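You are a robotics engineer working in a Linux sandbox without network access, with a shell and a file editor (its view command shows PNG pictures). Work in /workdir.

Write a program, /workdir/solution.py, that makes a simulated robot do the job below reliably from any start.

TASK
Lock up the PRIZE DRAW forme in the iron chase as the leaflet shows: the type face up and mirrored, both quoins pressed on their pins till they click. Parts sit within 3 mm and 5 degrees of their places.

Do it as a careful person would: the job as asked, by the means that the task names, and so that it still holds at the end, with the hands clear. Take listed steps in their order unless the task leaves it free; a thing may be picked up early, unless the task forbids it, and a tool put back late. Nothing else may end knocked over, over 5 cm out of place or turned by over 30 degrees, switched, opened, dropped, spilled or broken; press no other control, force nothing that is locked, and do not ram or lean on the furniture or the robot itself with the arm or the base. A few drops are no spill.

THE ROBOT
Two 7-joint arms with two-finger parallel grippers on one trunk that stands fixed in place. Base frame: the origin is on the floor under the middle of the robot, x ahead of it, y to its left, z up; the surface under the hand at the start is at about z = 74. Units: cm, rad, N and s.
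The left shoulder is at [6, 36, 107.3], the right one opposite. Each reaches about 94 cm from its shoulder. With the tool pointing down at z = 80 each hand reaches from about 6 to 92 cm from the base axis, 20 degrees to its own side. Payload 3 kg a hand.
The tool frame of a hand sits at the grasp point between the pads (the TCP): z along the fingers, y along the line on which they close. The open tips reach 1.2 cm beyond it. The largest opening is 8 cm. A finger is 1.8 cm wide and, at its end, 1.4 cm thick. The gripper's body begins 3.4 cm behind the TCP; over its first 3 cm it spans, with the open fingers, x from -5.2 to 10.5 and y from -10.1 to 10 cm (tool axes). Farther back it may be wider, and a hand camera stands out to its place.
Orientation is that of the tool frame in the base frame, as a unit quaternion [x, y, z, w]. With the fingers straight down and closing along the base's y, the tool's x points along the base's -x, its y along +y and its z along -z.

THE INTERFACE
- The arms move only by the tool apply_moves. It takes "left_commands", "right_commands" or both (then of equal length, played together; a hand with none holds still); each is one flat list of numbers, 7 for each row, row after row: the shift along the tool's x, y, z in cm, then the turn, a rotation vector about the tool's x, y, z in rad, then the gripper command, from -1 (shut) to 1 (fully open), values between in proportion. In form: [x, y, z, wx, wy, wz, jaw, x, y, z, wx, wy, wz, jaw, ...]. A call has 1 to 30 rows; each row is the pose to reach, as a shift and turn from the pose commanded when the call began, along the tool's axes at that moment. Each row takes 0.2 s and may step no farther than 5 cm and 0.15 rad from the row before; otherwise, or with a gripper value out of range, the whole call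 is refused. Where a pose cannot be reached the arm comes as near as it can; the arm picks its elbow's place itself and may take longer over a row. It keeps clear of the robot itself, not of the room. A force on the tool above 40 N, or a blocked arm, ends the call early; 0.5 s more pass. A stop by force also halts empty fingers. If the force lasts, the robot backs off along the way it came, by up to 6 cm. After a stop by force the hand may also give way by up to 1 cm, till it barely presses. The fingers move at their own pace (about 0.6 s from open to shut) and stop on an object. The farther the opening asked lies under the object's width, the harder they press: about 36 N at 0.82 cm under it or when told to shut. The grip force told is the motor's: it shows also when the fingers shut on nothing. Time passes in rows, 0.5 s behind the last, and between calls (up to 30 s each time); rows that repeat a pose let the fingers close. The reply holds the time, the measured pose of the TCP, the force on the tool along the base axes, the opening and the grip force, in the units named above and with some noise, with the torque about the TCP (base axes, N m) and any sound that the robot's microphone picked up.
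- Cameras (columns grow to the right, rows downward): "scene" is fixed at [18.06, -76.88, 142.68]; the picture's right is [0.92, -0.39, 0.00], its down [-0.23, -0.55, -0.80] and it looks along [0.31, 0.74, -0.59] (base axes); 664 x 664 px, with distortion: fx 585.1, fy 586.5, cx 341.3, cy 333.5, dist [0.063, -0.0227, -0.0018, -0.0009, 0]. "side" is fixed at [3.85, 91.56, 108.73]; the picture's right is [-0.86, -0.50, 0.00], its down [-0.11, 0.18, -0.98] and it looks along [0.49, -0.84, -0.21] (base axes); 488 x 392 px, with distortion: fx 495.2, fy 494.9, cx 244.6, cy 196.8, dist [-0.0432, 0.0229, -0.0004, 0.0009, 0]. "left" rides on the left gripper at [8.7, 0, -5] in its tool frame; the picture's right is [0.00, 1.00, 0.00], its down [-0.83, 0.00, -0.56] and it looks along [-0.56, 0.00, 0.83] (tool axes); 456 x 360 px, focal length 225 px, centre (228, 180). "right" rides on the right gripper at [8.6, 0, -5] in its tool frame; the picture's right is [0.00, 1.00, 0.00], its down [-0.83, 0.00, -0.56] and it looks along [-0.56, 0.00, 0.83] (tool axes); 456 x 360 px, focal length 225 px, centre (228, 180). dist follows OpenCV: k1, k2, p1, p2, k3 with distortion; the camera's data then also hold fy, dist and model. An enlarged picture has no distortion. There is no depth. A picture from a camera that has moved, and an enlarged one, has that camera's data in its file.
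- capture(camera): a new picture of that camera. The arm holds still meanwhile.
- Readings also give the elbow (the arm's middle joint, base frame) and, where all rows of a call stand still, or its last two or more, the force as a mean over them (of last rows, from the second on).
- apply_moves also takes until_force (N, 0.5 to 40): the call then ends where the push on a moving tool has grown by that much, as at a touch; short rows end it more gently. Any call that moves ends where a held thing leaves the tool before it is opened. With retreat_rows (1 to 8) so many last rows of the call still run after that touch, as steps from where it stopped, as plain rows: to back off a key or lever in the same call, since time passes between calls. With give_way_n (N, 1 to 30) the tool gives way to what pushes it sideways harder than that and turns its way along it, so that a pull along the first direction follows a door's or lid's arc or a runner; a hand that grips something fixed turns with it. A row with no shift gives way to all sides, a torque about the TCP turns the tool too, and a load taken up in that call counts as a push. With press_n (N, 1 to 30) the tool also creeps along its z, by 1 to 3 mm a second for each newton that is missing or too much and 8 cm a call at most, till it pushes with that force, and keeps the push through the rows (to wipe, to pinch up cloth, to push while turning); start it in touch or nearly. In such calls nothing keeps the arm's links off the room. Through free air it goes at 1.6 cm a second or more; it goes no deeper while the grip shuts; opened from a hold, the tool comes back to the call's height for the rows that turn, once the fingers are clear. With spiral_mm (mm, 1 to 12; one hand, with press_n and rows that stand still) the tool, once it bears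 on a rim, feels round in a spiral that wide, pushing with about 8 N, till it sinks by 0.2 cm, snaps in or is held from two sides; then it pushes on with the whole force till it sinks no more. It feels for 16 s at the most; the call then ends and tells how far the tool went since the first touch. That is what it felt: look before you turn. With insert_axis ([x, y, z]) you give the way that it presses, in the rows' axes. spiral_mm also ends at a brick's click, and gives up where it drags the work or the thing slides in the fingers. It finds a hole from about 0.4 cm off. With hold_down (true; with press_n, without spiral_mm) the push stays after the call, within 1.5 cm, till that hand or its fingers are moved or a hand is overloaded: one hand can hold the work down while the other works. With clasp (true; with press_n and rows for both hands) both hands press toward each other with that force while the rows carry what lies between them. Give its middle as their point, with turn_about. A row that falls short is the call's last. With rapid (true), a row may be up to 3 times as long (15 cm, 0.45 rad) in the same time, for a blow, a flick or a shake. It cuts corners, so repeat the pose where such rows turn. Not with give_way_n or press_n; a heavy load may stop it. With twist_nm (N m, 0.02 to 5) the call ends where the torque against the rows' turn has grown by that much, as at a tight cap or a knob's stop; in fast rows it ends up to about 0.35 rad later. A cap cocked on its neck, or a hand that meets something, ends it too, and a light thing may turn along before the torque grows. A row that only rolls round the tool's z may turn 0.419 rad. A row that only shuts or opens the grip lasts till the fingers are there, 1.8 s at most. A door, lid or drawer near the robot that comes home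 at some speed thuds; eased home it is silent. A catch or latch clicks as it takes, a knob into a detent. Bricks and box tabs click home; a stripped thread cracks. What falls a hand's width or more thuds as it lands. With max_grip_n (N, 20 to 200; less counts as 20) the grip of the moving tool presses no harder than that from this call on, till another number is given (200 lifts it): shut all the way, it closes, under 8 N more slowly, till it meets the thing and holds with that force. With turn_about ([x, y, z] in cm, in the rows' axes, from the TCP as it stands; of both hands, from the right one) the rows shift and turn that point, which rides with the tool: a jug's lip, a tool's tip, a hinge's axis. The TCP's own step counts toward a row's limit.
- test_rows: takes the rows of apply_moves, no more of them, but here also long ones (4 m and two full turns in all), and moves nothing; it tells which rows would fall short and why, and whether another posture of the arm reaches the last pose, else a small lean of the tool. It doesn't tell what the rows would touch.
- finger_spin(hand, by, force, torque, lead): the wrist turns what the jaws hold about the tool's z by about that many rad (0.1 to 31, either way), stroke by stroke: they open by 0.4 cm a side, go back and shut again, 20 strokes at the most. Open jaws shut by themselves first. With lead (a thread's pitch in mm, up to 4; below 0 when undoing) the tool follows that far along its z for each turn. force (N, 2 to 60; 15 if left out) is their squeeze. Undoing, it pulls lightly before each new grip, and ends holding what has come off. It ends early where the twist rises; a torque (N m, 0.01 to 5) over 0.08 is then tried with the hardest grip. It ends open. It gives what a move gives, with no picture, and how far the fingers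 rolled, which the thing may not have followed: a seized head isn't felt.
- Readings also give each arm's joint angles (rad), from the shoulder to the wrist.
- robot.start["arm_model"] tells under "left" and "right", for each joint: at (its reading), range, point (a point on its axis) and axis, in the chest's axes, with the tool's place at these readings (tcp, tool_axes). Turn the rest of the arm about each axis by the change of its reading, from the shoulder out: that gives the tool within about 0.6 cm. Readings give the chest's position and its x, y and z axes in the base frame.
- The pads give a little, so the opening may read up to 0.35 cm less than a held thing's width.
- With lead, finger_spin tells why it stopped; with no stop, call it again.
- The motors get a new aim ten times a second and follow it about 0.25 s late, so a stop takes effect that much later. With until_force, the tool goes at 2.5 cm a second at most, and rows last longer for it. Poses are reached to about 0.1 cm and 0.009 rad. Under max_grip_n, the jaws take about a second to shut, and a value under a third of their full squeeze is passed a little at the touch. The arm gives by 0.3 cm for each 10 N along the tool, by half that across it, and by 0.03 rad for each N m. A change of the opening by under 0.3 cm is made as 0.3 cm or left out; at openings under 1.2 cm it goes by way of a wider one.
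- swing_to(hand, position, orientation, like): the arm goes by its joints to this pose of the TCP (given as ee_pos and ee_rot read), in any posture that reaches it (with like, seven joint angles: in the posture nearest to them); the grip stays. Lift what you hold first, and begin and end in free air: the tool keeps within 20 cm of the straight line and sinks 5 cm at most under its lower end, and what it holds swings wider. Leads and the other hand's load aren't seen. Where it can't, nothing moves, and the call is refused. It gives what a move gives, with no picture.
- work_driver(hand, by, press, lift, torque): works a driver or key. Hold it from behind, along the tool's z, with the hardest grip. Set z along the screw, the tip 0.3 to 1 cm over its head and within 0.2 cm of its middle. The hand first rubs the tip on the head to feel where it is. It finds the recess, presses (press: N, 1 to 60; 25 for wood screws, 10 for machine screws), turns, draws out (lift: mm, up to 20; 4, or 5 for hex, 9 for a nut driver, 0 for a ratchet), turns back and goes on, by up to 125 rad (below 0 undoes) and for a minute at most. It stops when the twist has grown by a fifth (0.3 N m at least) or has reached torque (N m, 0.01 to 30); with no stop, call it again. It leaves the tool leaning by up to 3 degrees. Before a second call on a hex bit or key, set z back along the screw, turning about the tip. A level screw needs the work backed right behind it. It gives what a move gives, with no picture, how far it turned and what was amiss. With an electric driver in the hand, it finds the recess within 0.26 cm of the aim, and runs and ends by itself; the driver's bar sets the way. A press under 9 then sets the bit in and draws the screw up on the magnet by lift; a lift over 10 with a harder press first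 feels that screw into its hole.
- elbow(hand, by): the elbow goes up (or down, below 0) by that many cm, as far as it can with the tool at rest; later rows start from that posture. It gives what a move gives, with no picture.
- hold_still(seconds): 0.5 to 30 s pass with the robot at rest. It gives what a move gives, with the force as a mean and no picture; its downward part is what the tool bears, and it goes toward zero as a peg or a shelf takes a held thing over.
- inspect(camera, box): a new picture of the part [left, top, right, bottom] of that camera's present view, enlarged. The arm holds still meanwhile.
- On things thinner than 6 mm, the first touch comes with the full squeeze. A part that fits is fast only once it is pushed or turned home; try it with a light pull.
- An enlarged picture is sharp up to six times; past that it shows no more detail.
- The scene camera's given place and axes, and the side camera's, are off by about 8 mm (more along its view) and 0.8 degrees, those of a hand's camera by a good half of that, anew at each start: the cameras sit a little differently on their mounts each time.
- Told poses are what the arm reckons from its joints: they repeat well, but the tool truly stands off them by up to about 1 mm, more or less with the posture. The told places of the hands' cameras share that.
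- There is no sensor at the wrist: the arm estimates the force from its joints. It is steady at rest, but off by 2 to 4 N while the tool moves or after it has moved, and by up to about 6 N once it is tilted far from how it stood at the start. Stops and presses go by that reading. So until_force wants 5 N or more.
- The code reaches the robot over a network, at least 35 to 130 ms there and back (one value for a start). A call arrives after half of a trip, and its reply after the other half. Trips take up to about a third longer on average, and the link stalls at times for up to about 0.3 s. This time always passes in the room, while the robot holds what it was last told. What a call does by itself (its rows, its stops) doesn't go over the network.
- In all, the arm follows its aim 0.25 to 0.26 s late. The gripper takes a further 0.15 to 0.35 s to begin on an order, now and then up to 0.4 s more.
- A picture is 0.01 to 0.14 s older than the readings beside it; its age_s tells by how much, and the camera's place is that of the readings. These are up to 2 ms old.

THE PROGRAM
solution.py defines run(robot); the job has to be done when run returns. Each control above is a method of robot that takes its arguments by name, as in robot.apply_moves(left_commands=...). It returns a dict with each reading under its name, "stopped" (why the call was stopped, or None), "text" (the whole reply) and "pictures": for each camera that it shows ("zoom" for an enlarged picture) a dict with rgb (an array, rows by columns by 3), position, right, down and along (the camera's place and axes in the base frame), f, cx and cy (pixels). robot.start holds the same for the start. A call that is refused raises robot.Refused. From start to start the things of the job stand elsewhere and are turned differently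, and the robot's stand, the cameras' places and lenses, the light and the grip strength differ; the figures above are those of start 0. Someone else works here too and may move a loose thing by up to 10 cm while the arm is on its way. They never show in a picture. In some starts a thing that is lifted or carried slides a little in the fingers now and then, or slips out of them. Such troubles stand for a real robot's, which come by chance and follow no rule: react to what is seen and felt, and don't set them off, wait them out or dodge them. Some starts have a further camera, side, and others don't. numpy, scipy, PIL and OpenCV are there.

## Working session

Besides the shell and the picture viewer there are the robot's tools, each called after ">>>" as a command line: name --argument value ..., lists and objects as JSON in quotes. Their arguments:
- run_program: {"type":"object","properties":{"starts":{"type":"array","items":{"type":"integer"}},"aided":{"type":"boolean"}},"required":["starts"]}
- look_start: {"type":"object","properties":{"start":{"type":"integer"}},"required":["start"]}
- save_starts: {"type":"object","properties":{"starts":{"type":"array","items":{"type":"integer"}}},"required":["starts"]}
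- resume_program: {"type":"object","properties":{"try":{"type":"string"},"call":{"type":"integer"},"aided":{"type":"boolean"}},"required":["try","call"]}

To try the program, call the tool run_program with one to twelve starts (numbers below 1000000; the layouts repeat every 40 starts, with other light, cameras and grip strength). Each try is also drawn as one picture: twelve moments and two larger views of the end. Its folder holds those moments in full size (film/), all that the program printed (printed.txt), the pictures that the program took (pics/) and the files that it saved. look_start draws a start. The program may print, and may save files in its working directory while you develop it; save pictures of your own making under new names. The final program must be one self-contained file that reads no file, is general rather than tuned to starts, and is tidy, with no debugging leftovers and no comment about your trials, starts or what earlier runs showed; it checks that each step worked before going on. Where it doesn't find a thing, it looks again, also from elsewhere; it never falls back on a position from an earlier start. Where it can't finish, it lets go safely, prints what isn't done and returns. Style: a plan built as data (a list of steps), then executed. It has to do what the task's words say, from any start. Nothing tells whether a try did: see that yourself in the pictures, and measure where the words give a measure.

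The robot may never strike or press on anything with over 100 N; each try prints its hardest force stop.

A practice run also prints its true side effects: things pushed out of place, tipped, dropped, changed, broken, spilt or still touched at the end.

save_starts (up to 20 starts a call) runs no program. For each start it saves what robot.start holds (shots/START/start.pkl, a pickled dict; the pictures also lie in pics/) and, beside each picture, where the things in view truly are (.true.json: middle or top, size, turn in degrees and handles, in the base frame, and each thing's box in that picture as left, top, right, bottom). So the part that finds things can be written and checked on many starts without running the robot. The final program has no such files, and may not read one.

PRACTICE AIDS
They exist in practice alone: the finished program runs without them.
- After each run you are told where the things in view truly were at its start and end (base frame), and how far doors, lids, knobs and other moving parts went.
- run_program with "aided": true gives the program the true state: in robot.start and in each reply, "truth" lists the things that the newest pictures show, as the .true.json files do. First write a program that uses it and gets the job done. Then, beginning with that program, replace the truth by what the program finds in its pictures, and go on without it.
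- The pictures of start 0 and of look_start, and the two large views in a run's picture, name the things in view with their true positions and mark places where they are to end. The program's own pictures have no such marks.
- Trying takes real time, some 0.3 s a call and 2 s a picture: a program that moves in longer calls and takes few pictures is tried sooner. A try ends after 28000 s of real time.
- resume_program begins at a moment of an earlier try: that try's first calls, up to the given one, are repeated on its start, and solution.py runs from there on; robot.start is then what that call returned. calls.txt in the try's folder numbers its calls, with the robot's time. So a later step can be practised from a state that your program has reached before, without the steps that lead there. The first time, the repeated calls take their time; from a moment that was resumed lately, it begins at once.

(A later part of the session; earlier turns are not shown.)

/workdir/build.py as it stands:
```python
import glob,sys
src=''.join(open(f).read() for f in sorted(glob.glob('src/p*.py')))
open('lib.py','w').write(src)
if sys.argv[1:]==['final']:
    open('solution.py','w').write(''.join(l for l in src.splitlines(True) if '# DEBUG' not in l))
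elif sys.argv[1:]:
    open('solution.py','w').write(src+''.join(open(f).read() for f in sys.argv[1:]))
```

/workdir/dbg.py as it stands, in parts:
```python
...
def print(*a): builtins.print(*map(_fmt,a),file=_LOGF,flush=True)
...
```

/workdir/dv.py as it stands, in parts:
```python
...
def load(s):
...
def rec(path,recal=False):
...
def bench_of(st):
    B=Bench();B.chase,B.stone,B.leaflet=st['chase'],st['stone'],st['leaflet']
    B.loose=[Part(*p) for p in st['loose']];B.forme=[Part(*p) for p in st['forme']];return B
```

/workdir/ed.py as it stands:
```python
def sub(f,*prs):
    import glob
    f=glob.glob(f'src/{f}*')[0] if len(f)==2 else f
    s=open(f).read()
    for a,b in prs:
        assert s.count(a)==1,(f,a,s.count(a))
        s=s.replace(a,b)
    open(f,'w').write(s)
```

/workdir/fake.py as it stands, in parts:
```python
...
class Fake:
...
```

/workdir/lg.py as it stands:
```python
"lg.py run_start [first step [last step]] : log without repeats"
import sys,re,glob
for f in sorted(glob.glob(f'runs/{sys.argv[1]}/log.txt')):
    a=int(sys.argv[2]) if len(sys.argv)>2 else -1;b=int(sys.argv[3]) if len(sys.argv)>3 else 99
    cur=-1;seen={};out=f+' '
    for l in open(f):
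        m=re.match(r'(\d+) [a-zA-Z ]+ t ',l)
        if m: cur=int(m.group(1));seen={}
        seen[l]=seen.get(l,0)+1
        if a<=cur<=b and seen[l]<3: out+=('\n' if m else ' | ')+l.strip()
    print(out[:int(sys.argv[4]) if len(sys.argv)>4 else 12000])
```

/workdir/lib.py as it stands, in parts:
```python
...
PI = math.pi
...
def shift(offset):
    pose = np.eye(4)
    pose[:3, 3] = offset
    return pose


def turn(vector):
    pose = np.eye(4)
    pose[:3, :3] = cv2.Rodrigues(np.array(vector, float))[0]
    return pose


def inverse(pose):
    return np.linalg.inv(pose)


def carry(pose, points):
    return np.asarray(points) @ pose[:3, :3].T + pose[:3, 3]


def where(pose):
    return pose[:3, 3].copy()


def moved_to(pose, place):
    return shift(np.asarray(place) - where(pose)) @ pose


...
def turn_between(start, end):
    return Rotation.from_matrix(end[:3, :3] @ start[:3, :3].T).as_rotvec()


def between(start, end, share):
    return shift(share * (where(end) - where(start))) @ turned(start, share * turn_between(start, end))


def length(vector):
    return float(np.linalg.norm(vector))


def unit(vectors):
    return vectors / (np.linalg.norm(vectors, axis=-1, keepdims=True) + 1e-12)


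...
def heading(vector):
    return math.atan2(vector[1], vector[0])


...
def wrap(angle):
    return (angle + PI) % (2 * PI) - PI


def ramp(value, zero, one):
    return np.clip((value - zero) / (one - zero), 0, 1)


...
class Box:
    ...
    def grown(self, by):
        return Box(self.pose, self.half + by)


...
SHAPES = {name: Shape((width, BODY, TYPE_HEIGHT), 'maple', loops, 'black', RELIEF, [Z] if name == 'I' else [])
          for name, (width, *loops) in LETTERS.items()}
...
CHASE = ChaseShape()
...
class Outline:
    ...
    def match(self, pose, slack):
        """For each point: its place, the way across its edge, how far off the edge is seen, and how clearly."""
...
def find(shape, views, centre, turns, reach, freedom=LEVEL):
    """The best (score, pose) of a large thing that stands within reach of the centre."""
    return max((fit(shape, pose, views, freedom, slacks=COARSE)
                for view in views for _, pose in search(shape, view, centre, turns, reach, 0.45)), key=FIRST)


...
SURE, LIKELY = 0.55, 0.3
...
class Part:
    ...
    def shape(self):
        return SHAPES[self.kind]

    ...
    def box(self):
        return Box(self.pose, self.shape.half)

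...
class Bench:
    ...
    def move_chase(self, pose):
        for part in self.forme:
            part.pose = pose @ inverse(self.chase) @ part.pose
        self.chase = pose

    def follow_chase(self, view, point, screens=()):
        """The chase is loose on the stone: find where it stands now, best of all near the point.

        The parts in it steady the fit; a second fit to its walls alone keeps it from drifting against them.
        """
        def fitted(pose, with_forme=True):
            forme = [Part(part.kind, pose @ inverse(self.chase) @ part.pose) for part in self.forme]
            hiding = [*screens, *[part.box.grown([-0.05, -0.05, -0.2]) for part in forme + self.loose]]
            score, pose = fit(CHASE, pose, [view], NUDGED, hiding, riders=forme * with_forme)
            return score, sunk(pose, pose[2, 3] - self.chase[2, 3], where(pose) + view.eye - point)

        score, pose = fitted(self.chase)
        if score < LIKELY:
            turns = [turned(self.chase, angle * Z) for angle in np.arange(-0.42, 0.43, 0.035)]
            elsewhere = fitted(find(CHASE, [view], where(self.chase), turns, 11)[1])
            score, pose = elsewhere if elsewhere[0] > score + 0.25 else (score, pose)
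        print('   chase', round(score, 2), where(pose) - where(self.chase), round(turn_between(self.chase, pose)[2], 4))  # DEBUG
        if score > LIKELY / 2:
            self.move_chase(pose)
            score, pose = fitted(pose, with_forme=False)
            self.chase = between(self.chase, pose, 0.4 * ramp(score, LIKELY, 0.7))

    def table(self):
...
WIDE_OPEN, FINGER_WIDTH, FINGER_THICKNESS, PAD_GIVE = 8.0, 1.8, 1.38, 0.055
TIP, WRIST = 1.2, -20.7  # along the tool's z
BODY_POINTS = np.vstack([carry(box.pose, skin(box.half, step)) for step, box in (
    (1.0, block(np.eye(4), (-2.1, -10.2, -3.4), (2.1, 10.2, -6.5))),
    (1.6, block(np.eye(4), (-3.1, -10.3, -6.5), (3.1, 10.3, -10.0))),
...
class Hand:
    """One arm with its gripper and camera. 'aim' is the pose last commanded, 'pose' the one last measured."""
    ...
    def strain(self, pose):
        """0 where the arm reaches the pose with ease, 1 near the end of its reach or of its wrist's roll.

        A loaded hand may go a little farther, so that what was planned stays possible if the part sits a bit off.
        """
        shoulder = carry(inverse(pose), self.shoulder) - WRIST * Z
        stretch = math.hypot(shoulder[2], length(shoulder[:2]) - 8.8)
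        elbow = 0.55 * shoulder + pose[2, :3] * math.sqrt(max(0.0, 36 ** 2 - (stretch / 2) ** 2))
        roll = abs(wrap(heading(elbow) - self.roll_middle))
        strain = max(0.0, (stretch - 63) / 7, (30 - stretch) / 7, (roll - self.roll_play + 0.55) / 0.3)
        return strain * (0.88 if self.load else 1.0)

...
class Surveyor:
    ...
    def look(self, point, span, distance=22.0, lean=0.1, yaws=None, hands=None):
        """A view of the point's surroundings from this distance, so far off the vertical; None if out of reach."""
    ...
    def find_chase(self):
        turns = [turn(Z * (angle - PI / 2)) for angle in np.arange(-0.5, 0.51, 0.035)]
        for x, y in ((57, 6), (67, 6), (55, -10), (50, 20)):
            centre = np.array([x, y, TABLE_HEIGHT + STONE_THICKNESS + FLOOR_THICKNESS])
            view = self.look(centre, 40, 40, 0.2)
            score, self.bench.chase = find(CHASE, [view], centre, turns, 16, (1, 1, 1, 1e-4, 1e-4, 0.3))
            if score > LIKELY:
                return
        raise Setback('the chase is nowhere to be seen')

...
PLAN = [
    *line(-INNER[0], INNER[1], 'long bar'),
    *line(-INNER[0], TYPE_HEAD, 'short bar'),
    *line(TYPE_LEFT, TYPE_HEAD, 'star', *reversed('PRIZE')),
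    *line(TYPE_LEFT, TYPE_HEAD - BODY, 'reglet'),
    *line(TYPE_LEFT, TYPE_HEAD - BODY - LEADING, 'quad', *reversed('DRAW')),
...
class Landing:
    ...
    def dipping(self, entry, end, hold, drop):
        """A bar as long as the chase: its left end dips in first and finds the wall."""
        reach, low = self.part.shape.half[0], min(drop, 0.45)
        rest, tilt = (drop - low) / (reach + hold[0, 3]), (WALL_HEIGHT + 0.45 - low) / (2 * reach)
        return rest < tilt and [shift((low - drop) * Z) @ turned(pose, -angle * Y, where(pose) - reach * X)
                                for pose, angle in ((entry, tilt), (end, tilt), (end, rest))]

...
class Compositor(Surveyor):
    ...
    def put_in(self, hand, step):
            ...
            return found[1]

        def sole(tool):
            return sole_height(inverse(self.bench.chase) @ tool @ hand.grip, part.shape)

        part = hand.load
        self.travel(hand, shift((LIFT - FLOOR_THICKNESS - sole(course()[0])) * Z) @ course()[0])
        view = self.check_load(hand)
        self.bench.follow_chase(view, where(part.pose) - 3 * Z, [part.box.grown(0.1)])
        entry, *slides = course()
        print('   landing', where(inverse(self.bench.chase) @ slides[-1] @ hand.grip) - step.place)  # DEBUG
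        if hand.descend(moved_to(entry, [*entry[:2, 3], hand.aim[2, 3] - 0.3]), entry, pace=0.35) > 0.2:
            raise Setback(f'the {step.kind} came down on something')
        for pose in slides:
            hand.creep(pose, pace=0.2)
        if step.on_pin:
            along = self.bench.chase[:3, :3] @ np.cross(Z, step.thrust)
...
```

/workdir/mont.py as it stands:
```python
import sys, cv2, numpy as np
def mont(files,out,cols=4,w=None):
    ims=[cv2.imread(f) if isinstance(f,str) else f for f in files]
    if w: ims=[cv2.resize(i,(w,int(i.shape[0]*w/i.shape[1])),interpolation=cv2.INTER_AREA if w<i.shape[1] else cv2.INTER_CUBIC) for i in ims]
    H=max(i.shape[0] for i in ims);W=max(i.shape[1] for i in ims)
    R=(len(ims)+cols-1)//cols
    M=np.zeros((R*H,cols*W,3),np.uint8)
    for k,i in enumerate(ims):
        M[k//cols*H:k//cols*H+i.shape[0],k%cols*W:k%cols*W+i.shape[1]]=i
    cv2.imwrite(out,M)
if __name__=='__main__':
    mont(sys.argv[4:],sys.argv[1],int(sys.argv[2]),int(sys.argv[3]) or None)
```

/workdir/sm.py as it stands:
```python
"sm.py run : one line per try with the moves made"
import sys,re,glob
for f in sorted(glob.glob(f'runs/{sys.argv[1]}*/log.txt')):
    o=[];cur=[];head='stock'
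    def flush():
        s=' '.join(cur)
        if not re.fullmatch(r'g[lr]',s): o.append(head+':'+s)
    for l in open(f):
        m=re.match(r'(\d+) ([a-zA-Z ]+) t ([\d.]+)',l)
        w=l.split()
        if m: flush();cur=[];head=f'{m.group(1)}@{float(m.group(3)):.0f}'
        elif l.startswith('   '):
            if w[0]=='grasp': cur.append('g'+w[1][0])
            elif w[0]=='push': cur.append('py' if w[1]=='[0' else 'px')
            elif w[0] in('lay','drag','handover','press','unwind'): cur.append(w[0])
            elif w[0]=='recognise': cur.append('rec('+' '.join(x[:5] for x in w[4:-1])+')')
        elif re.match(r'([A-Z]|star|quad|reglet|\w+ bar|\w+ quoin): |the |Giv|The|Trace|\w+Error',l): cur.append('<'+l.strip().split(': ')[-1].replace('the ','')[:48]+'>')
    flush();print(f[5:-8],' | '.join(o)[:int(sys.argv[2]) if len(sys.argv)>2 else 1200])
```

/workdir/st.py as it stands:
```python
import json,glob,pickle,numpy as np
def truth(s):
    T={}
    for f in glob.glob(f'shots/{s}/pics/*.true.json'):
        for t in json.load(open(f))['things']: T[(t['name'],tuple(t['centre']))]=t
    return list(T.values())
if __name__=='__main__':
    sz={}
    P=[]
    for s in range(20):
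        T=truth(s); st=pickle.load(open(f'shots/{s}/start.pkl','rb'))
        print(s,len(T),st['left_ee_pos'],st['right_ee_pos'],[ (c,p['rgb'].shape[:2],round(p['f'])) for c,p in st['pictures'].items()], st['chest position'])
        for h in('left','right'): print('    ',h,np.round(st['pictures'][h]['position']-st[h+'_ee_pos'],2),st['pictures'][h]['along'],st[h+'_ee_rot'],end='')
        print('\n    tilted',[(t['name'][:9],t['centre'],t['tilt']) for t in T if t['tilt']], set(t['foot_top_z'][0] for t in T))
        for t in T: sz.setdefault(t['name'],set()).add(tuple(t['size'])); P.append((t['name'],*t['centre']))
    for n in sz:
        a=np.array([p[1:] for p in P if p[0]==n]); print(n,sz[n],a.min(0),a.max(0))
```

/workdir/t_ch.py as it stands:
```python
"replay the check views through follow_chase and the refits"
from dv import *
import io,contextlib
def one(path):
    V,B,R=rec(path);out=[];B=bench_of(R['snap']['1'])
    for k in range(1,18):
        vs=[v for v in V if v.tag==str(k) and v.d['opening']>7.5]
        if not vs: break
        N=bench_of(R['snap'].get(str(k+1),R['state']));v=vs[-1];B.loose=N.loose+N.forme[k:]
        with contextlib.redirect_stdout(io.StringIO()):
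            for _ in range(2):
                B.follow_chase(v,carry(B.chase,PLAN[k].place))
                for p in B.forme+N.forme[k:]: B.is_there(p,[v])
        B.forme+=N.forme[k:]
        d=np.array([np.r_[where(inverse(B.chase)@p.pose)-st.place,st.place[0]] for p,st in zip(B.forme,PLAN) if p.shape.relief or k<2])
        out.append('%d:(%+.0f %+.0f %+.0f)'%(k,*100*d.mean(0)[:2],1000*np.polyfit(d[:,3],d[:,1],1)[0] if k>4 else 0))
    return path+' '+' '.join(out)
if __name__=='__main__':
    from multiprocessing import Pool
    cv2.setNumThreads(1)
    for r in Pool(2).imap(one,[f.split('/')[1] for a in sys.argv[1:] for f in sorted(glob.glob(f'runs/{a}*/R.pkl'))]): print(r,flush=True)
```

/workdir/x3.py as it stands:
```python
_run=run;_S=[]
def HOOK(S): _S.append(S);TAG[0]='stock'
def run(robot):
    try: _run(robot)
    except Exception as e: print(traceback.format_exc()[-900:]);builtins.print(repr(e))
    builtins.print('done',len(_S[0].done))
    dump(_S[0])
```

>>> run_program --starts '[9,17,18,19,43]'

```text
start 9: the program ran to its end; ended at 926 s after 502 calls; force stops 0; side effects: none; picture: runs/019_start9/film.png
truly, at the start (base frame, cm): letter p block middle [67.3, 38.8, 76.4], turned 0.0 degrees; letter r block middle [44.4, 19.0, 75.8], turned 179.0 degrees; letter i block middle [58.1, 21.2, 76.4], turned 71.0 degrees; letter z block middle [76.2, 37.4, 76.4], turned -136.0 degrees; letter e block middle [50.1, 33.9, 76.4], turned -18.0 degrees; star ornament middle [47.7, 26.5, 76.4], turned 99.0 degrees; letter d block middle [65.9, 21.2, 76.4], turned -178.0 degrees; letter r block middle [76.1, 16.0, 76.4], turned -167.0 degrees; letter a block middle [53.1, 44.0, 76.1], turned -161.0 degrees; letter w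 block middle [63.4, 30.3, 76.4], turned -43.0 degrees; metal quad middle [74.7, 23.2, 76.0], turned 37.0 degrees; long furniture bar middle [56.4, -15.2, 76.0], turned -173.0 degrees; long furniture bar middle [63.2, -20.3, 76.0], turned 0.0 degrees; thin reglet middle [65.7, -24.9, 76.0], turned 0.0 degrees; short furniture bar middle [77.2, -31.6, 75.9], turned 92.0 degrees; short furniture bar middle [52.9, -33.2, 76.0], turned 156.0 degrees
truly, at the end (base frame, cm): letter p block middle [64.2, -2.3, 76.8], turned -90.0 degrees; letter r block middle [64.2, 0.9, 76.8], turned -90.0 degrees; letter i block middle [64.2, 3.4, 76.8], turned 90.0 degrees; letter z block middle [64.2, 5.8, 76.8], turned -90.0 degrees; letter e block middle [64.2, 8.6, 76.8], turned -90.0 degrees; star ornament middle [64.2, 11.9, 76.8], turned -90.0 degrees; letter d block middle [57.9, -2.1, 76.8], turned -90.0 degrees; letter r block middle [57.9, 1.3, 76.8], turned -90.0 degrees; letter a block middle [57.9, 4.8, 76.8], turned -90.0 degrees; letter w block middle [57.9, 9.1, 76.8], turned -90.0 degrees; metal quad middle [57.9, 12.8, 76.4], turned 90.0 degrees; long furniture bar middle [54.5, 4.0, 76.4], turned 90.0 degrees; long furniture bar middle [67.6, 4.1, 76.4], turned -90.0 degrees; thin reglet middle [61.0, 5.0, 76.4], turned -90.0 degrees; short furniture bar middle [61.0, -4.9, 76.4], turned 90.0 degrees; short furniture bar middle [61.0, 15.0, 76.4], turned -90.0 degrees
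done 18

start 17: the program ran to its end; ended at 825 s after 442 calls; force stops 0; side effects: none; picture: runs/019_start17/film.png
truly, at the start (base frame, cm): letter p block middle [75.9, 39.5, 76.4], turned -63.0 degrees; letter r block middle [46.1, 27.8, 76.4], turned -145.0 degrees; letter i block middle [57.5, 34.5, 76.4], turned -90.0 degrees; letter z block middle [47.6, 39.7, 76.4], turned 70.0 degrees; letter e block middle [56.4, 50.0, 76.4], turned -106.0 degrees; star ornament middle [70.1, 49.9, 76.4], turned 172.0 degrees; letter d block middle [44.5, 19.0, 76.0], turned -81.0 degrees; letter r block middle [56.4, 40.2, 76.4], turned -123.0 degrees; letter a block middle [47.0, 54.3, 76.0], turned -126.0 degrees; letter w block middle [67.3, 41.3, 76.4], turned 159.0 degrees; metal quad middle [74.9, 26.3, 76.0], turned 97.0 degrees; long furniture bar middle [63.2, -5.5, 76.0], turned 0.0 degrees; long furniture bar middle [58.4, -10.1, 76.0], turned -175.0 degrees; thin reglet middle [65.7, -14.9, 76.0], turned 0.0 degrees; short furniture bar middle [72.3, -22.6, 76.0], turned 122.0 degrees; short furniture bar middle [59.1, -23.2, 76.0], turned 7.0 degrees
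truly, at the end (base frame, cm): letter p block middle [64.2, 7.7, 76.8], turned -90.0 degrees; letter r block middle [57.9, 11.3, 76.8], turned -90.0 degrees; letter i block middle [64.2, 13.4, 76.8], turned -90.0 degrees; letter z block middle [64.2, 15.8, 76.8], turned -90.0 degrees; letter e block middle [64.2, 18.6, 76.8], turned -90.0 degrees; star ornament middle [64.2, 21.9, 76.8], turned -90.0 degrees; letter d block middle [57.9, 7.9, 76.8], turned -90.0 degrees; letter r block middle [64.2, 10.9, 76.8], turned -90.0 degrees; letter a block middle [57.9, 14.8, 76.8], turned -90.0 degrees; letter w block middle [57.9, 19.1, 76.8], turned -90.0 degrees; metal quad middle [57.9, 22.8, 76.4], turned -90.0 degrees; long furniture bar middle [67.6, 14.1, 76.4], turned -90.0 degrees; long furniture bar middle [54.5, 14.0, 76.4], turned -90.0 degrees; thin reglet middle [61.0, 15.0, 76.4], turned -90.0 degrees; short furniture bar middle [61.0, 5.1, 76.4], turned 90.0 degrees; short furniture bar middle [61.1, 25.0, 76.4], turned 90.0 degrees
done 18

start 18: the program ran to its end; ended at 1023 s after 545 calls; force stops 0; side effects: none; picture: runs/019_start18/film.png
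truly, at the start (base frame, cm): letter p block middle [60.5, 21.7, 76.4], turned 151.0 degrees; letter r block middle [58.5, 42.8, 76.4], turned -1.0 degrees; letter i block middle [51.1, 30.4, 76.4], turned 8.0 degrees; letter z block middle [64.8, 43.9, 76.1], turned -54.0 degrees; letter e block middle [49.1, 23.5, 76.4], turned -40.0 degrees; star ornament middle [44.4, 8.6, 76.0], turned 87.0 degrees; letter d block middle [75.2, 16.2, 76.4], turned -52.0 degrees; letter r block middle [71.7, 38.4, 76.4], turned 90.0 degrees; letter a block middle [49.7, 38.5, 76.4], turned -90.0 degrees; letter w block middle [59.1, 32.0, 76.4], turned -146.0 degrees; metal quad middle [66.7, 23.9, 76.0], turned 156.0 degrees; long furniture bar middle [63.2, -15.5, 76.0], turned 0.0 degrees; long furniture bar middle [76.6, -21.3, 76.0], turned 179.0 degrees; thin reglet middle [46.9, -8.1, 76.0], turned 99.0 degrees; short furniture bar middle [74.4, 0.7, 76.0], turned 158.0 degrees; short furniture bar middle [50.1, -32.0, 76.0], turned -41.0 degrees
truly, at the end (base frame, cm): letter p block middle [64.2, -2.3, 76.8], turned -90.0 degrees; letter r block middle [64.2, 0.9, 76.8], turned -90.0 degrees; letter i block middle [64.2, 3.4, 76.8], turned 90.0 degrees; letter z block middle [64.2, 5.8, 76.8], turned -90.0 degrees; letter e block middle [64.2, 8.6, 76.8], turned -90.0 degrees; star ornament middle [64.2, 11.9, 76.8], turned -90.0 degrees; letter d block middle [57.9, -2.1, 76.8], turned -90.0 degrees; letter r block middle [57.9, 1.3, 76.8], turned -90.0 degrees; letter a block middle [57.9, 4.8, 76.8], turned -90.0 degrees; letter w block middle [57.9, 9.1, 76.8], turned -90.0 degrees; metal quad middle [57.9, 12.8, 76.4], turned 90.0 degrees; long furniture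 bar middle [67.6, 4.1, 76.4], turned 90.0 degrees; long furniture bar middle [54.5, 4.0, 76.4], turned -90.0 degrees; thin reglet middle [61.1, 5.0, 76.4], turned 90.0 degrees; short furniture bar middle [61.1, -4.9, 76.4], turned 90.0 degrees; short furniture bar middle [61.0, 15.0, 76.4], turned -90.0 degrees
done 18

start 19: the program ran to its end; ended at 995 s after 543 calls; force stops 0; side effects: none; picture: runs/019_start19/film.png
truly, at the start (base frame, cm): letter p block middle [69.9, 19.2, 76.4], turned -27.0 degrees; letter r block middle [41.0, 10.8, 76.4], turned -162.0 degrees; letter i block middle [42.8, 45.5, 76.4], turned -160.0 degrees; letter z block middle [56.6, 50.6, 76.4], turned -157.0 degrees; letter e block middle [41.2, 26.2, 76.4], turned 101.0 degrees; star ornament middle [64.8, 33.7, 76.4], turned 137.0 degrees; letter d block middle [48.1, 41.1, 76.4], turned 176.0 degrees; letter r block middle [70.9, 46.7, 76.4], turned 79.0 degrees; letter a block middle [50.0, 52.9, 76.4], turned -146.0 degrees; letter w block middle [65.6, 54.1, 76.1], turned -167.0 degrees; metal quad middle [41.7, 38.1, 76.0], turned -81.0 degrees; long furniture bar middle [58.2, -5.5, 76.0], turned 0.0 degrees; long furniture bar middle [58.2, -10.3, 76.0], turned 0.0 degrees; thin reglet middle [65.5, -15.5, 76.0], turned -173.0 degrees; short furniture bar middle [64.2, -20.0, 76.0], turned -90.0 degrees; short furniture bar middle [47.8, -21.1, 76.0], turned 78.0 degrees
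truly, at the end (base frame, cm): letter p block middle [59.2, 7.6, 76.8], turned -90.0 degrees; letter r block middle [59.2, 10.8, 76.8], turned -90.0 degrees; letter i block middle [59.2, 13.4, 76.8], turned 90.0 degrees; letter z block middle [59.3, 15.7, 76.8], turned -90.0 degrees; letter e block middle [59.3, 18.5, 76.8], turned -90.0 degrees; star ornament middle [59.3, 21.9, 76.8], turned -90.0 degrees; letter d block middle [52.9, 7.9, 76.8], turned -90.0 degrees; letter r block middle [52.9, 11.3, 76.8], turned -90.0 degrees; letter a block middle [52.9, 14.8, 76.8], turned -90.0 degrees; letter w block middle [52.9, 19.1, 76.8], turned -90.0 degrees; metal quad middle [53.0, 22.8, 76.4], turned -90.0 degrees; long furniture bar middle [62.6, 14.0, 76.4], turned -90.0 degrees; long furniture bar middle [49.5, 14.0, 76.4], turned 90.0 degrees; thin reglet middle [56.1, 15.0, 76.4], turned -90.0 degrees; short furniture bar middle [56.0, 5.1, 76.4], turned 90.0 degrees; short furniture bar middle [56.1, 25.0, 76.4], turned -90.0 degrees
done 18

start 43: the program ran to its end; ended at 984 s after 492 calls; force stops 0; side effects: none; picture: runs/019_start43/film.png
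truly, at the start (base frame, cm): letter p block middle [70.0, 41.1, 76.4], turned -109.0 degrees; letter r block middle [40.8, 41.5, 76.4], turned 5.0 degrees; letter i block middle [48.3, 41.4, 76.4], turned 44.0 degrees; letter z block middle [53.9, 33.7, 76.4], turned 178.0 degrees; letter e block middle [40.9, 27.9, 76.4], turned -35.0 degrees; star ornament middle [60.1, 31.7, 76.4], turned 94.0 degrees; letter d block middle [70.1, 28.5, 76.4], turned 131.0 degrees; letter r block middle [61.7, 50.4, 76.4], turned 128.0 degrees; letter a block middle [50.1, 48.3, 76.4], turned 58.0 degrees; letter w block middle [60.3, 41.5, 76.4], turned -90.0 degrees; metal quad middle [68.1, 34.5, 76.0], turned -90.0 degrees; long furniture bar middle [58.8, -7.8, 76.0], turned -177.0 degrees; long furniture bar middle [38.8, -1.9, 74.8], turned -91.0 degrees; thin reglet middle [60.7, -14.9, 76.0], turned 0.0 degrees; short furniture bar middle [67.9, -24.7, 76.0], turned 105.0 degrees; short furniture bar middle [53.0, -24.0, 76.0], turned 32.0 degrees
truly, at the end (base frame, cm): letter p block middle [59.2, 7.7, 76.8], turned -90.0 degrees; letter r block middle [52.9, 11.3, 76.8], turned -90.0 degrees; letter i block middle [59.2, 13.4, 76.8], turned 90.0 degrees; letter z block middle [59.2, 15.8, 76.8], turned -90.0 degrees; letter e block middle [59.2, 18.6, 76.8], turned -90.0 degrees; star ornament middle [59.2, 21.9, 76.8], turned -90.0 degrees; letter d block middle [52.9, 7.9, 76.8], turned -90.0 degrees; letter r block middle [59.2, 10.9, 76.8], turned -90.0 degrees; letter a block middle [52.9, 14.8, 76.8], turned -90.0 degrees; letter w block middle [52.9, 19.1, 76.8], turned -90.0 degrees; metal quad middle [52.9, 22.8, 76.4], turned -90.0 degrees; long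 furniture bar middle [62.6, 14.1, 76.4], turned -90.0 degrees; long furniture bar middle [49.5, 14.0, 76.4], turned -90.0 degrees; thin reglet middle [56.0, 15.0, 76.4], turned 90.0 degrees; short furniture bar middle [56.1, 5.1, 76.4], turned 90.0 degrees; short furniture bar middle [56.0, 25.0, 76.4], turned 90.0 degrees
done 18
```

```bash
cd /workdir; python sm.py 019 1800
```

```text
019_start17 stock: | 0@76:gl py | 1@149:gl px | 5@270:gl px | 8@349:gr py | 9@394:gl px | 11@473:gl px | 12@518:gl px | 13@558:gr <a closer look shows how D truly lies> gl px | 14@618:gr drag | 15@661:gr py | 16@706:gl press | 17@752:gr press <The forme is locked up.>
019_start18 stock: | 0@73:gr <long bar or something next to it was in way> rec(long bar 0.91 True) gr py | 1@182:gr px | 2@224:gl unwind unwind py px | 5@350:gl px | 7@413:gl py px <fingers came down on something> px | 8@476:gl py px | 9@524:gl px | 11@584:gl <held thing left tool; commanded pose is now meas> rec(A 0.824 True) gl px | 12@658:gl px | 13@704:gl px | 14@747:gr lay gl drag | 16@891:gr <held thing left tool; commanded pose is now meas> rec(long quoin 0.973 True) gr press | 17@960:gr press <The forme is locked up.>
019_start19 stock:rec(W 0.843 True) | 0@122:gl gl gr py py py | 1@264:gl px | 2@310:gl py px | 3@361:gl px | 5@425:gl px | 8@505:gr py | 9@546:gl px | 10@599:gl <held thing left tool; commanded pose is now meas> rec(W 0.884 True) gl | 11@673:gl px | 12@714:gl px | 13@752:gl px | 14@800:gr drag | 15@848:gr py | 16@894:gl press | 17@936:gl press <The forme is locked up.>
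019_start43 stock:rec(long quoin 0.869 False) rec(long bar 0.894 True) | 0@157:gl py | 1@204:gl px | 5@323:gl px | 6@370:gl px | 8@435:gr py | 9@481:gl px | 11@563:gl px | 12@607:gl px | 13@648:gl px | 14@697:gr drag | 15@744:gr <a closer look shows how long bar truly lies> gl handover py | 16@825:gr lay gl press | 17@915:gr press <The forme is locked up.>
019_start9 stock:rec(short quoin 0.903 True) rec(A 0.851 True) | 0@125:gr py | 1@174:gr px | 2@212:gl <star or something next to it was in way> rec(star 0.858 True) gl | 4@294:gl py px | 5@337:gl px | 6@385:gl <a pose was out of reach> gr px | 7@454:gl unwind unwind | 8@503:gr py | 9@544:gl px | 11@607:gl px | 12@657:gl drag | 13@696:gl <D came down on something> px | 14@740:gr py | 16@821:gl press | 17@868:gr press <The forme is locked up.>
```

```bash
cd /workdir && python lg.py 019_start19 0 0 1800; python lg.py 019_start9 6 6 900;python lg.py 019_start9 13 13 900; python lg.py 019_start18 7 7 1000; python - <<'E'
import glob,re,collections
D=collections.defaultdict(list)
for f in sorted(glob.glob('runs/01[5-9]*/log.txt')):
    for l in open(f):
        m=re.match(r'(\d+) ([a-zA-Z ]+) t ',l)
        if m: kind=m.group(2)
        if l.startswith('   rival') and float(l.split()[1]): D[kind].append(float(l.split()[1]))
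for k,v in D.items(): v.sort();print(k,len(v),v[0],v[len(v)//2],v[-4:])
E
cat > e.py <<'E'
from dv import *
V,B,R=rec('017_start7')
vs=[v for v in V if v.tag=='stock'][-4:]
cv2.imwrite('o.png',np.hstack([v.rgb[...,::-1] for v in vs]))
E
python e.py
```

```text
runs/019_start19/log.txt 
0 long bar t 122.5 pic 38 | grasp left [-4.78 0 0.79] lean 0 open 3.39 | hover 0.9 [0 -0.01 0.01] 0 | rival 0.89 | width -0.06 | in hand 0.94 0.94 [0.01 0 0.01] [0] | chase 0.8 [-0.03 -0.24 0] -0.0058 | landing [-0.16 -1.8 0.18] | chase 0.88 [0.05 0.23 0] 0.0073 | seen 0.74 0.11 | grasp left [9.55 0 1.04] lean 0.36 open 3.39 | hover 0.67 [0.03 -0.21 0.26] 0.108 | width -0.07 | in hand 0.95 0.95 [-0.02 0.01 -0.03] [-0.01] | chase 0.64 [-0.02 -0.08 0] 0.0005 | landing [-0.16 -1.8 0.18] | chase 0.88 [0.03 0.09 0] -0.0009 | seen 0.62 0.11 | grasp right [9.55 0 1.04] lean 0.36 open 3.39 | hover 0.56 [-0.04 -0.17 0.28] 0.086 | width -0.07 | in hand 0.94 0.94 [-0.02 0 -0.04] [-0.01] | chase 0.59 [-0.03 0.1 0] 0.0012 | chase 0.84 [0.03 -0.03 0] -0.0018 | seen 0.94 0 | lag [2.07 0.02] | push [0 1 0] right 0 [-0.59 3.05 1.6] -0 | chase 0.81 [0 -0.03 0] -0.0003 | seen 0.95 0 | chase 0.89 [-0.02 -0.01 0] 0.0003 | chase 0.84 [-0.01 0 0] 0.0013 | audit 0 | lag [0.42 -0.04] | push [0 1 0] left 0 [-8.09 4.58 1.6] -3.1 | chase 0.78 [0.04 -0.02 0] -0.0052 | seen 0.57 0 | lag [0.39 0.18] | push [0 1 0] left 0 [-8.09 4.6 1.6] 3.1 | chase 0.84 [-0.01 -0.04 0] 0.0007 | seen 0.87 0 | lag [-0.01 0.18] | chase 0.81 [0.01 0.09 0] 0.0009 | chase 0.88 [0.06 0 0] -0.0039 | audit 0.166
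runs/019_start9/log.txt 
6 R t 384.9 pic 69 | grasp left [0 0 1.41] lean 0.52 open 6.78 | hover 0.9 [0.06 0.05 -0.01] 0.518 | rival 0.724 | R: a pose was out of reach | grasp right [0 0 1.16] lean 0.51 open 5 | hover 0.93 [0.03 0.01 -0.1] 0.519 | rival 0.644 | width -0.07 | in hand 0.7 0.7 [-0.01 -0.06 -0.01] [0.01] | chase 0.69 [-0.14 0.04 0] 0.0064 | landing [1.6 0.16 0.18] | chase 0.72 [0.11 -0.08 0] -0.0037 | seen 0.71 0 | lag [0.05 1.6] | push [-1 0 0] right 0 [8.15 4.17 2.25] 1.6 | chase 0.74 [0.01 0.04 0] 0.0005 | seen 0.73 0 | lag [0.07 -0.04]
runs/019_start9/log.txt 
13 D t 695.7 pic 96 | grasp left [0 0 1.16] lean 0 open 5.2 | hover 0.9 [0.04 -0.02 -0.01] 0 | rival 0.77 | width -0.08 | in hand 0.57 0.57 [0.05 0.01 -0.07] [-0.09] | chase 0.6 [0.17 0.09 0] -0.0009 | landing [1.8 0.16 0.18] | D: the D came down on something | in hand 0.76 0.76 [0 0 0.26] [0.09] | chase 0.6 [-0.03 0.02 0] 0.0003 | landing [1.8 0.16 0.18] | chase 0.74 [-0.13 -0.07 0] 0.0013 | seen 0.71 0 | lag [-0.03 1.89] | push [-1 0 0] left 0 [10.9 -2.18 2.25] 3.1 | chase 0.74 [0.04 0.02 0] 0.0001 | seen 0.55 0 | lag [-0 0.04]
runs/019_start18/log.txt 
7 P t 412.7 pic 69 | grasp left [0 0 1.16] lean 0 open 4.8 | hover 0.91 [-0.09 0.1 0.04] 0 | rival 0.453 | width -0.08 | in hand 0.79 0.79 [0.03 0.05 0] [0.01] | chase 0.62 [-0.13 -0.03 0] -0.0013 | landing [1.8 0.16 0.18] | chase 0.77 [0.04 -0.05 0] 0.0036 | seen 0.75 0 | lag [0.18 1.98] | push [0 1 0] left 0 [6.83 0.16 2.25] 1.6 | chase 0.79 [0.03 0.01 0] -0.0005 | seen 0.73 0 | lag [0.14 2] | push [-1 0 0] left 0 [10.92 4.17 2.25] 3.1 | P: the fingers came down on something | chase 0.77 [0.06 0.11 0] -0.0012 | seen 0.63 0 | lag [0.1 1.99] | push [-1 0 0] left 0 [10.92 4.17 2.25] -3.1 | chase 0.74 [-0.01 -0.01 0] -0.0001 | seen 0.71 0 | lag [0.11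 -0.01]
long bar 67 0.727 0.852 [0.959, 1.08, 1.19, 1.37]
short bar 47 0.275 0.322 [0.368, 0.37, 0.38, 2.17]
star 25 0.529 0.56 [0.577, 0.58, 0.593, 0.603]
E 25 0.47 0.53 [0.584, 0.587, 0.647, 0.712]
Z 25 0.966 0.974 [0.982, 0.983, 0.985, 0.993]
R 51 0.574 0.652 [0.712, 0.724, 0.747, 1.65]
P 26 0.45 0.567 [0.595, 0.603, 0.607, 0.611]
reglet 22 0.329 0.486 [0.553, 0.563, 0.568, 0.645]
quad 25 0.203 0.318 [0.389, 0.396, 0.414, 0.419]
W 24 0.313 0.341 [0.363, 0.372, 0.372, 0.389]
A 24 0.452 0.482 [0.539, 0.548, 0.564, 0.582]
D 25 0.753 0.786 [0.802, 0.809, 0.822, 1.24]
long quoin 31 0.703 0.807 [0.851, 0.858, 0.864, 0.883]
short quoin 24 0.688 0.722 [0.815, 0.819, 0.831, 0.837]
```

View /workdir/o.png

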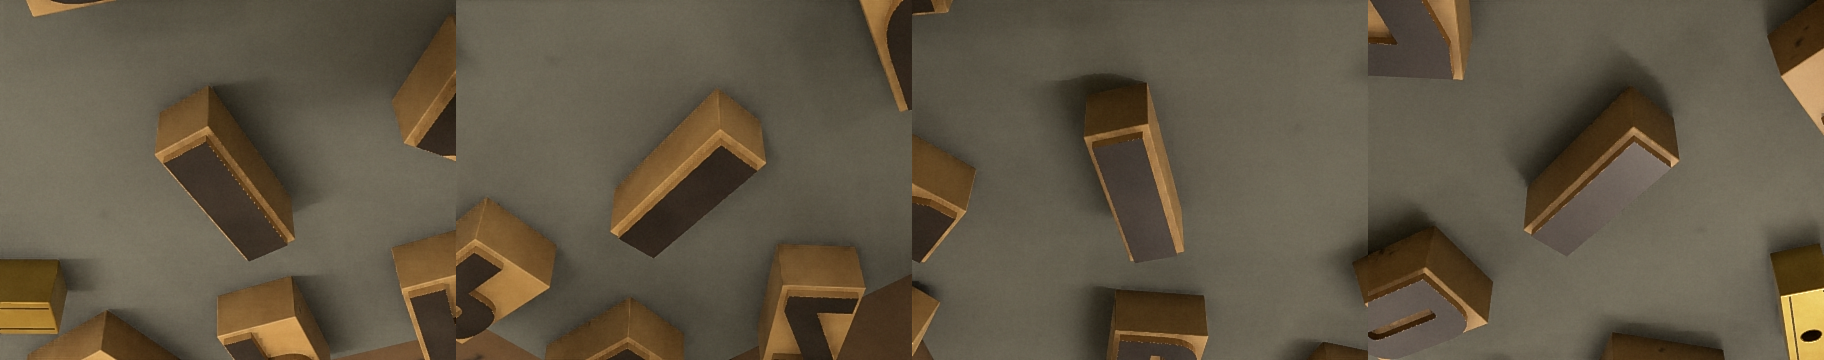

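```bash
cd /workdir && cat > e.py <<'E'
from dv import *
V,B,R=rec('019_start19')
vs=[v for v in V if v.tag=='0']
cv2.imwrite('o.png',np.hstack([v.rgb[...,::-1] for v in vs[1:4]+vs[5:6]]))
C=R['snap']['0']['chase']
for l in R['log']:
    if l['tag']=='0' and 130<l['time']<146: print(round(l['time'],1),where(inverse(C)@l['pose']),where(inverse(C)@l['goal']) if 'goal' in l else '',l['f'].round(0),l['w'],(l['stopped'] or '')[:20])
for r in sorted(glob.glob('runs/01[89]*/R.pkl')):
    c=pickle.load(open(r,'rb'))['cal'];print(r[5:-6],*[(where(c[h][0]).round(2),turn_between(np.eye(4),c[h][0])) for h in c][1:])
E
python e.py | sed 's/array//g'
```

```text
132.0 [19.506 -1.609  7.066] [19.508 -1.578  7.156] [1. 1. 1.] 3.36 
135.2 [19.566 -1.549  1.186] [19.505 -1.573  1.169] [-0.  1.  3.] 3.36 
136.3 [19.576 -1.539  1.186] [19.505 -1.573  1.169] [0. 1. 4.] 1.63 
137.5 [19.516 -1.589  5.436] [19.505 -1.573  5.369] [ 2.  1. -2.] 1.63 
140.9 [-4.646  5.386  5.856] [-4.594  5.405  5.896] [0. 1. 0.] 1.63 
144.0 [-4.176  5.386  2.306] [-4.274  5.41   2.272] [-1.  1.  2.] 1.63 
145.4 [-4.716  5.836  2.236] [-4.782  5.764  2.272] [ 0.  0. -1.] 1.63 
018_start10 (([-0.33, -0.08,  0.92]), ([-0.   ,  0.001, -0.008]))
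018_start14 (([ 0.49, -0.24, -0.2 ]), ([ 0.006,  0.014, -0.008]))
018_start16 (([ 0.08,  0.04, -0.83]), ([-0.004,  0.011, -0.003]))
018_start5 (([-0.07,  0.5 ,  0.17]), ([ 0.001, -0.003, -0.008]))
018_start8 (([-0.72,  0.32, -0.58]), ([ 0.003, -0.   , -0.002]))
019_start17 (([-0.18,  0.33,  0.12]), ([-0.001,  0.001, -0.001]))
019_start18 (([ 0.66, -0.14,  0.38]), ([ 0.003,  0.009, -0.012]))
019_start19 (([-0.06,  0.92,  0.1 ]), ([-0.003,  0.005,  0.002]))
019_start43 (([-0.11,  0.19, -0.01]), ([0.004, 0.006, 0.004]))
019_start9 (([ 0.11, -0.27,  0.38]), ([ 0.002, -0.   ,  0.003]))
```

View /workdir/o.png

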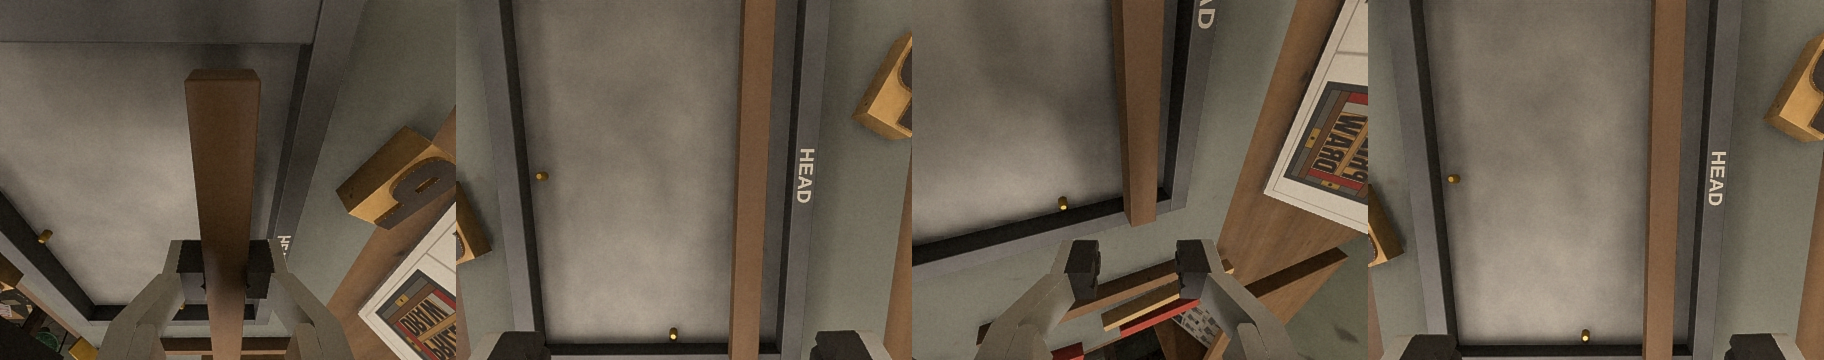

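```bash
cd /workdir && cat > t_ch2.py <<'E'
"error of the chase estimate at the landing place: in-hand views against check views"
from dv import *
import io,contextlib
def one(path):
    V,B,R=rec(path);out=[]
    C0=R['snap']['0']['chase'];T=shift([5*round(C0[0,3]/5),5*round((C0[1,3]-4)/5)+4,75.6])@turn(-Z*PI/2)
    for k in range(18):
        vs=[v for v in V if v.tag==str(k)]
        ih=[i for i,v in enumerate(vs) if v.d['opening']<5.1 and abs(v.focal-V[0].focal)<25 and length((where(v.tool)-carry(C0,PLAN[k].place))[:2])<11 and vs[i+1].d['opening']>7.5]
        if not ih: continue
        v=vs[ih[-1]];B=bench_of(R['snap'][str(k)]);st=PLAN[k]
        err=lambda: carry(inverse(T),carry(B.chase,st.place))-st.place
        e0=err();pt=carry(B.chase,st.place)
        held=Box(moved_to(B.chase,np.r_[(pt if st.spans_chase or st.kind in('reglet','short bar') else where(v.tool))[:2],B.chase[2,3]+4.7]),SHAPES[st.kind].half+(1.9*Y if k in(0,8) else .3))
        with contextlib.redirect_stdout(io.StringIO()): B.follow_chase(v,pt+Z,[held])
        ax=(inverse(T)@v.tool)[:2,:2]
        out.append(np.r_[k,e0[:2]@ax,err()[:2]@ax])
    return np.array(out)
if __name__=='__main__':
    from multiprocessing import Pool
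    cv2.setNumThreads(1)
    P=[f.split('/')[1] for a in sys.argv[1:] for f in sorted(glob.glob(f'runs/{a}*/R.pkl')) if '018_start14' not in f]
    A=Pool(2).map(one,P)
    for p,a in zip(P,A): print(p,len(a),'mean',a[:,1:].mean(0),'rms',np.sqrt((a[:,1:]**2).mean(0)))
    a=np.vstack(A)
    for g in(0,.3,.5,.7,1): e=a[:,1:3]*(1-g)+g*a[:,3:];print(g,np.sqrt((e**2).mean(0)),abs(e).max(0))
    print(np.array([a[a[:,0]==k,3].mean() for k in range(18)]).round(2))
E
python t_ch2.py 018 019
```

```text
018_start10 18 mean [-0.022 -0.006 -0.079 -0.047] rms [0.068 0.042 0.131 0.069]
018_start16 18 mean [ 0.01   0.004 -0.025  0.009] rms [0.049 0.045 0.068 0.048]
018_start5 18 mean [-0.012 -0.025 -0.1   -0.017] rms [0.073 0.092 0.124 0.088]
018_start8 18 mean [-0.015 -0.007 -0.021 -0.014] rms [0.079 0.103 0.093 0.106]
019_start17 18 mean [ 0.001  0.002 -0.088 -0.013] rms [0.038 0.031 0.102 0.049]
019_start18 18 mean [ 0.001  0.027 -0.074  0.057] rms [0.107 0.126 0.142 0.108]
019_start19 18 mean [ 0.028  0.021 -0.017  0.009] rms [0.077 0.056 0.089 0.058]
019_start43 18 mean [ 0.019 -0.008  0.002  0.014] rms [0.044 0.041 0.042 0.039]
019_start9 18 mean [ 0.009 -0.005 -0.096  0.003] rms [0.048 0.04  0.118 0.064]
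0 [0.068 0.072] [0.205 0.227]
0.3 [0.07  0.065] [0.23  0.203]
0.5 [0.077 0.065] [0.26  0.205]
0.7 [0.087 0.067] [0.29 0.21]
1 [0.105 0.074] [0.335 0.247]
[-0.07 -0.01 -0.05 -0.08 -0.06 -0.07 -0.09 -0.06 -0.05 -0.04 -0.07 -0.05 -0.06 -0.07 -0.11 -0.03 -0.05  0.01]
```

```bash
cd /workdir && cat > e.py <<'E'
from dv import *
from fake import Fake
rows=[]
for r in glob.glob('runs/01[6-9]*/R.pkl'):
    s=int(r.split('start')[1][:-6]);F=Fake(s%40);H={n:Hand(F,n) for n in('left','right')}
    for l in pickle.load(open(r,'rb'))['log']:
        h=H[l['hand']];pose=l['pose']
        sh=carry(inverse(pose),h.shoulder)-WRIST*Z
        way=unit(sh*[1,1,0]);re_=sh-8.8*way;d=length(re_);u=re_/d
        al=(d*d+39.3**2-32.7**2)/(2*d);el=al*u+math.sqrt(max(0,39.3**2-al*al))*unit(np.cross(u,np.cross(pose[2,:3],u)))
        bend=math.atan2(el@way,-el[2])-.21
        old=.55*sh+pose[2,:3]*math.sqrt(max(0,36**2-(d/2)**2))
        oor='at its end' in l['text'] and 'out of reach' in l['text']
        rows.append((bend,l['q'][5],l['q'][4],wrap(heading(el)-h.side*l['q'][6]),wrap(heading(old)-h.side*l['q'][6]),oor))
        if oor: print(r[5:-6],l['tag'],l['hand'],where(pose).round(0),round(bend,2),l['q'].round(1))
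a=np.array(rows)
for lo in np.arange(-1,1.2,.2):
    m=(a[:,0]>=lo)&(a[:,0]<lo+.2)
    if m.any(): print(round(lo,1),m.sum(),np.percentile(a[m,1],[0,50,100]),np.percentile(abs(a[m,2]),[50,100]),np.percentile(abs(a[m,3]),[50,95]),np.percentile(abs(a[m,4]),[50,95]),a[m,5].sum())
E
python e.py
```

```text
016_start14 9 left [47. -1. 83.] -0.08 [-1.  -1.7  1.7  2.4  2.4  1.7 -3.6]
019_start9 6 left [44. 19. 77.] -0.53 [ 1.2  0.6 -0.6  2.8  0.  -0.6 -2.4]
016_start12 5 left [75. 26. 83.] -0.4 [-1.7 -1.7  1.8  1.9  2.3  0.8 -3.6]
-0.6 39 [-0.576 -0.492  0.503] [0.459 2.309] [1.954 2.914] [1.222 2.512] 1.0
-0.4 27 [-0.424  0.293  0.773] [1.986 2.323] [2.393 3.024] [1.023 2.691] 1.0
-0.2 50 [-0.571  0.084  1.655] [1.179 2.391] [0.219 2.709] [0.417 2.244] 1.0
-0.0 206 [-0.07   0.195  0.754] [0.685 1.696] [0.199 1.923] [0.221 1.764] 0.0
0.2 1033 [0.202 0.363 0.735] [0.281 1.566] [0.15  0.518] [0.16  0.506] 0.0
0.4 2614 [0.4   0.543 0.941] [0.259 1.087] [0.152 0.465] [0.158 0.466] 0.0
0.6 2134 [0.586 0.71  1.386] [0.225 1.618] [0.123 0.363] [0.124 0.368] 0.0
0.8 885 [0.777 0.901 1.26 ] [0.241 0.967] [0.092 0.234] [0.093 0.235] 0.0
1.0 1050 [0.986 1.105 1.794] [0.27  1.061] [0.095 0.327] [0.099 0.33 ] 0.0
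```

```bash
cd /workdir && cat > e.py <<'E'
from ed import sub
sub('p4',("""        strain = max(0.0, (stretch - 63) / 7, (30 - stretch) / 7, (roll - self.roll_play + 0.55) / 0.3)
""","""        forearm = math.acos(min(1.0, (stretch + (FOREARM ** 2 - UPPER_ARM ** 2) / stretch) / (2 * FOREARM)))
        bend = math.acos(-shoulder[2] / stretch) - forearm
        strain = max((stretch - 63) / 7, (30 - stretch) / 7, (roll - self.roll_play + 0.55) / 0.3,
                     0.75 * ramp(bend, 0.25, -0.25))
"""),
("""near the end of its reach or of its wrist's roll.""","""near the end of its reach or of its wrist's range."""),
("""TIP, WRIST = 1.2, -20.7  # along the tool's z
""","""TIP, WRIST = 1.2, -20.7  # along the tool's z
UPPER_ARM, FOREARM = 32.7, 39.3
"""))
sub('p3',("def follow_chase(self, view, point, screens=()):","def follow_chase(self, view, point, screens=(), trust=1.0):"),
("""            self.move_chase(pose)
            score, pose = fitted(pose, with_forme=False)
            self.chase = between(self.chase, pose, 0.4 * ramp(score, LIKELY, 0.7))
""","""            before = self.chase
            self.move_chase(pose)
            score, own = fitted(pose, with_forme=False)
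            self.chase = between(pose, own, 0.4 * trust * ramp(score, LIKELY, 0.7))
            has_moved = ramp(length(carry(pose @ inverse(before), point) - point), 0.2, 0.5)
            self.move_chase(between(before, self.chase, max(trust, has_moved)))
"""),
("""keeps it from drifting against them.
""","""keeps it from drifting against them.
        Of a small change only the share 'trust' is believed.
"""))
sub('p7',("[part.box.grown(0.1)])","[part.box.grown(0.1)], trust=0.45)"))
sub('p6',("""        reach, low = self.part.shape.half[0], min(drop, 0.45)
""","""        reach, low, end = self.part.shape.half[0], min(drop, 0.45), shift(-0.07 * X) @ end
"""))
sub('p5',("""            view = self.look(centre, 40, 40, 0.2)
            score, self.bench.chase = find(CHASE, [view], centre, turns, 16, (1, 1, 1, 1e-4, 1e-4, 0.3))
            if score > LIKELY:
                return
""","""            if view := self.look(centre, 40, 40, 0.2):
                score, self.bench.chase = find(CHASE, [view], centre, turns, 16, (1, 1, 1, 1e-4, 1e-4, 0.3))
                if score > LIKELY:
                    return
"""))
E
python e.py; python build.py dbg.py x3.py; python t_ch.py 018_start5
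```

```text
018_start5 1:(+7 -5 +0) 2:(+1 -2 +0) 3:(-2 -2 +0) 4:(-5 -1 +0) 5:(-5 -4 -7) 6:(-5 -3 -6) 7:(-6 -3 -1) 8:(-2 -1 +2) 9:(+1 +3 +1) 10:(-2 +3 +2) 11:(+3 -2 -2) 12:(-4 +0 -0) 13:(-7 +1 -0) 14:(-1 -1 +2) 15:(+1 -1 -1) 16:(+0 +1 +0) 17:(+5 -2 +0)
```

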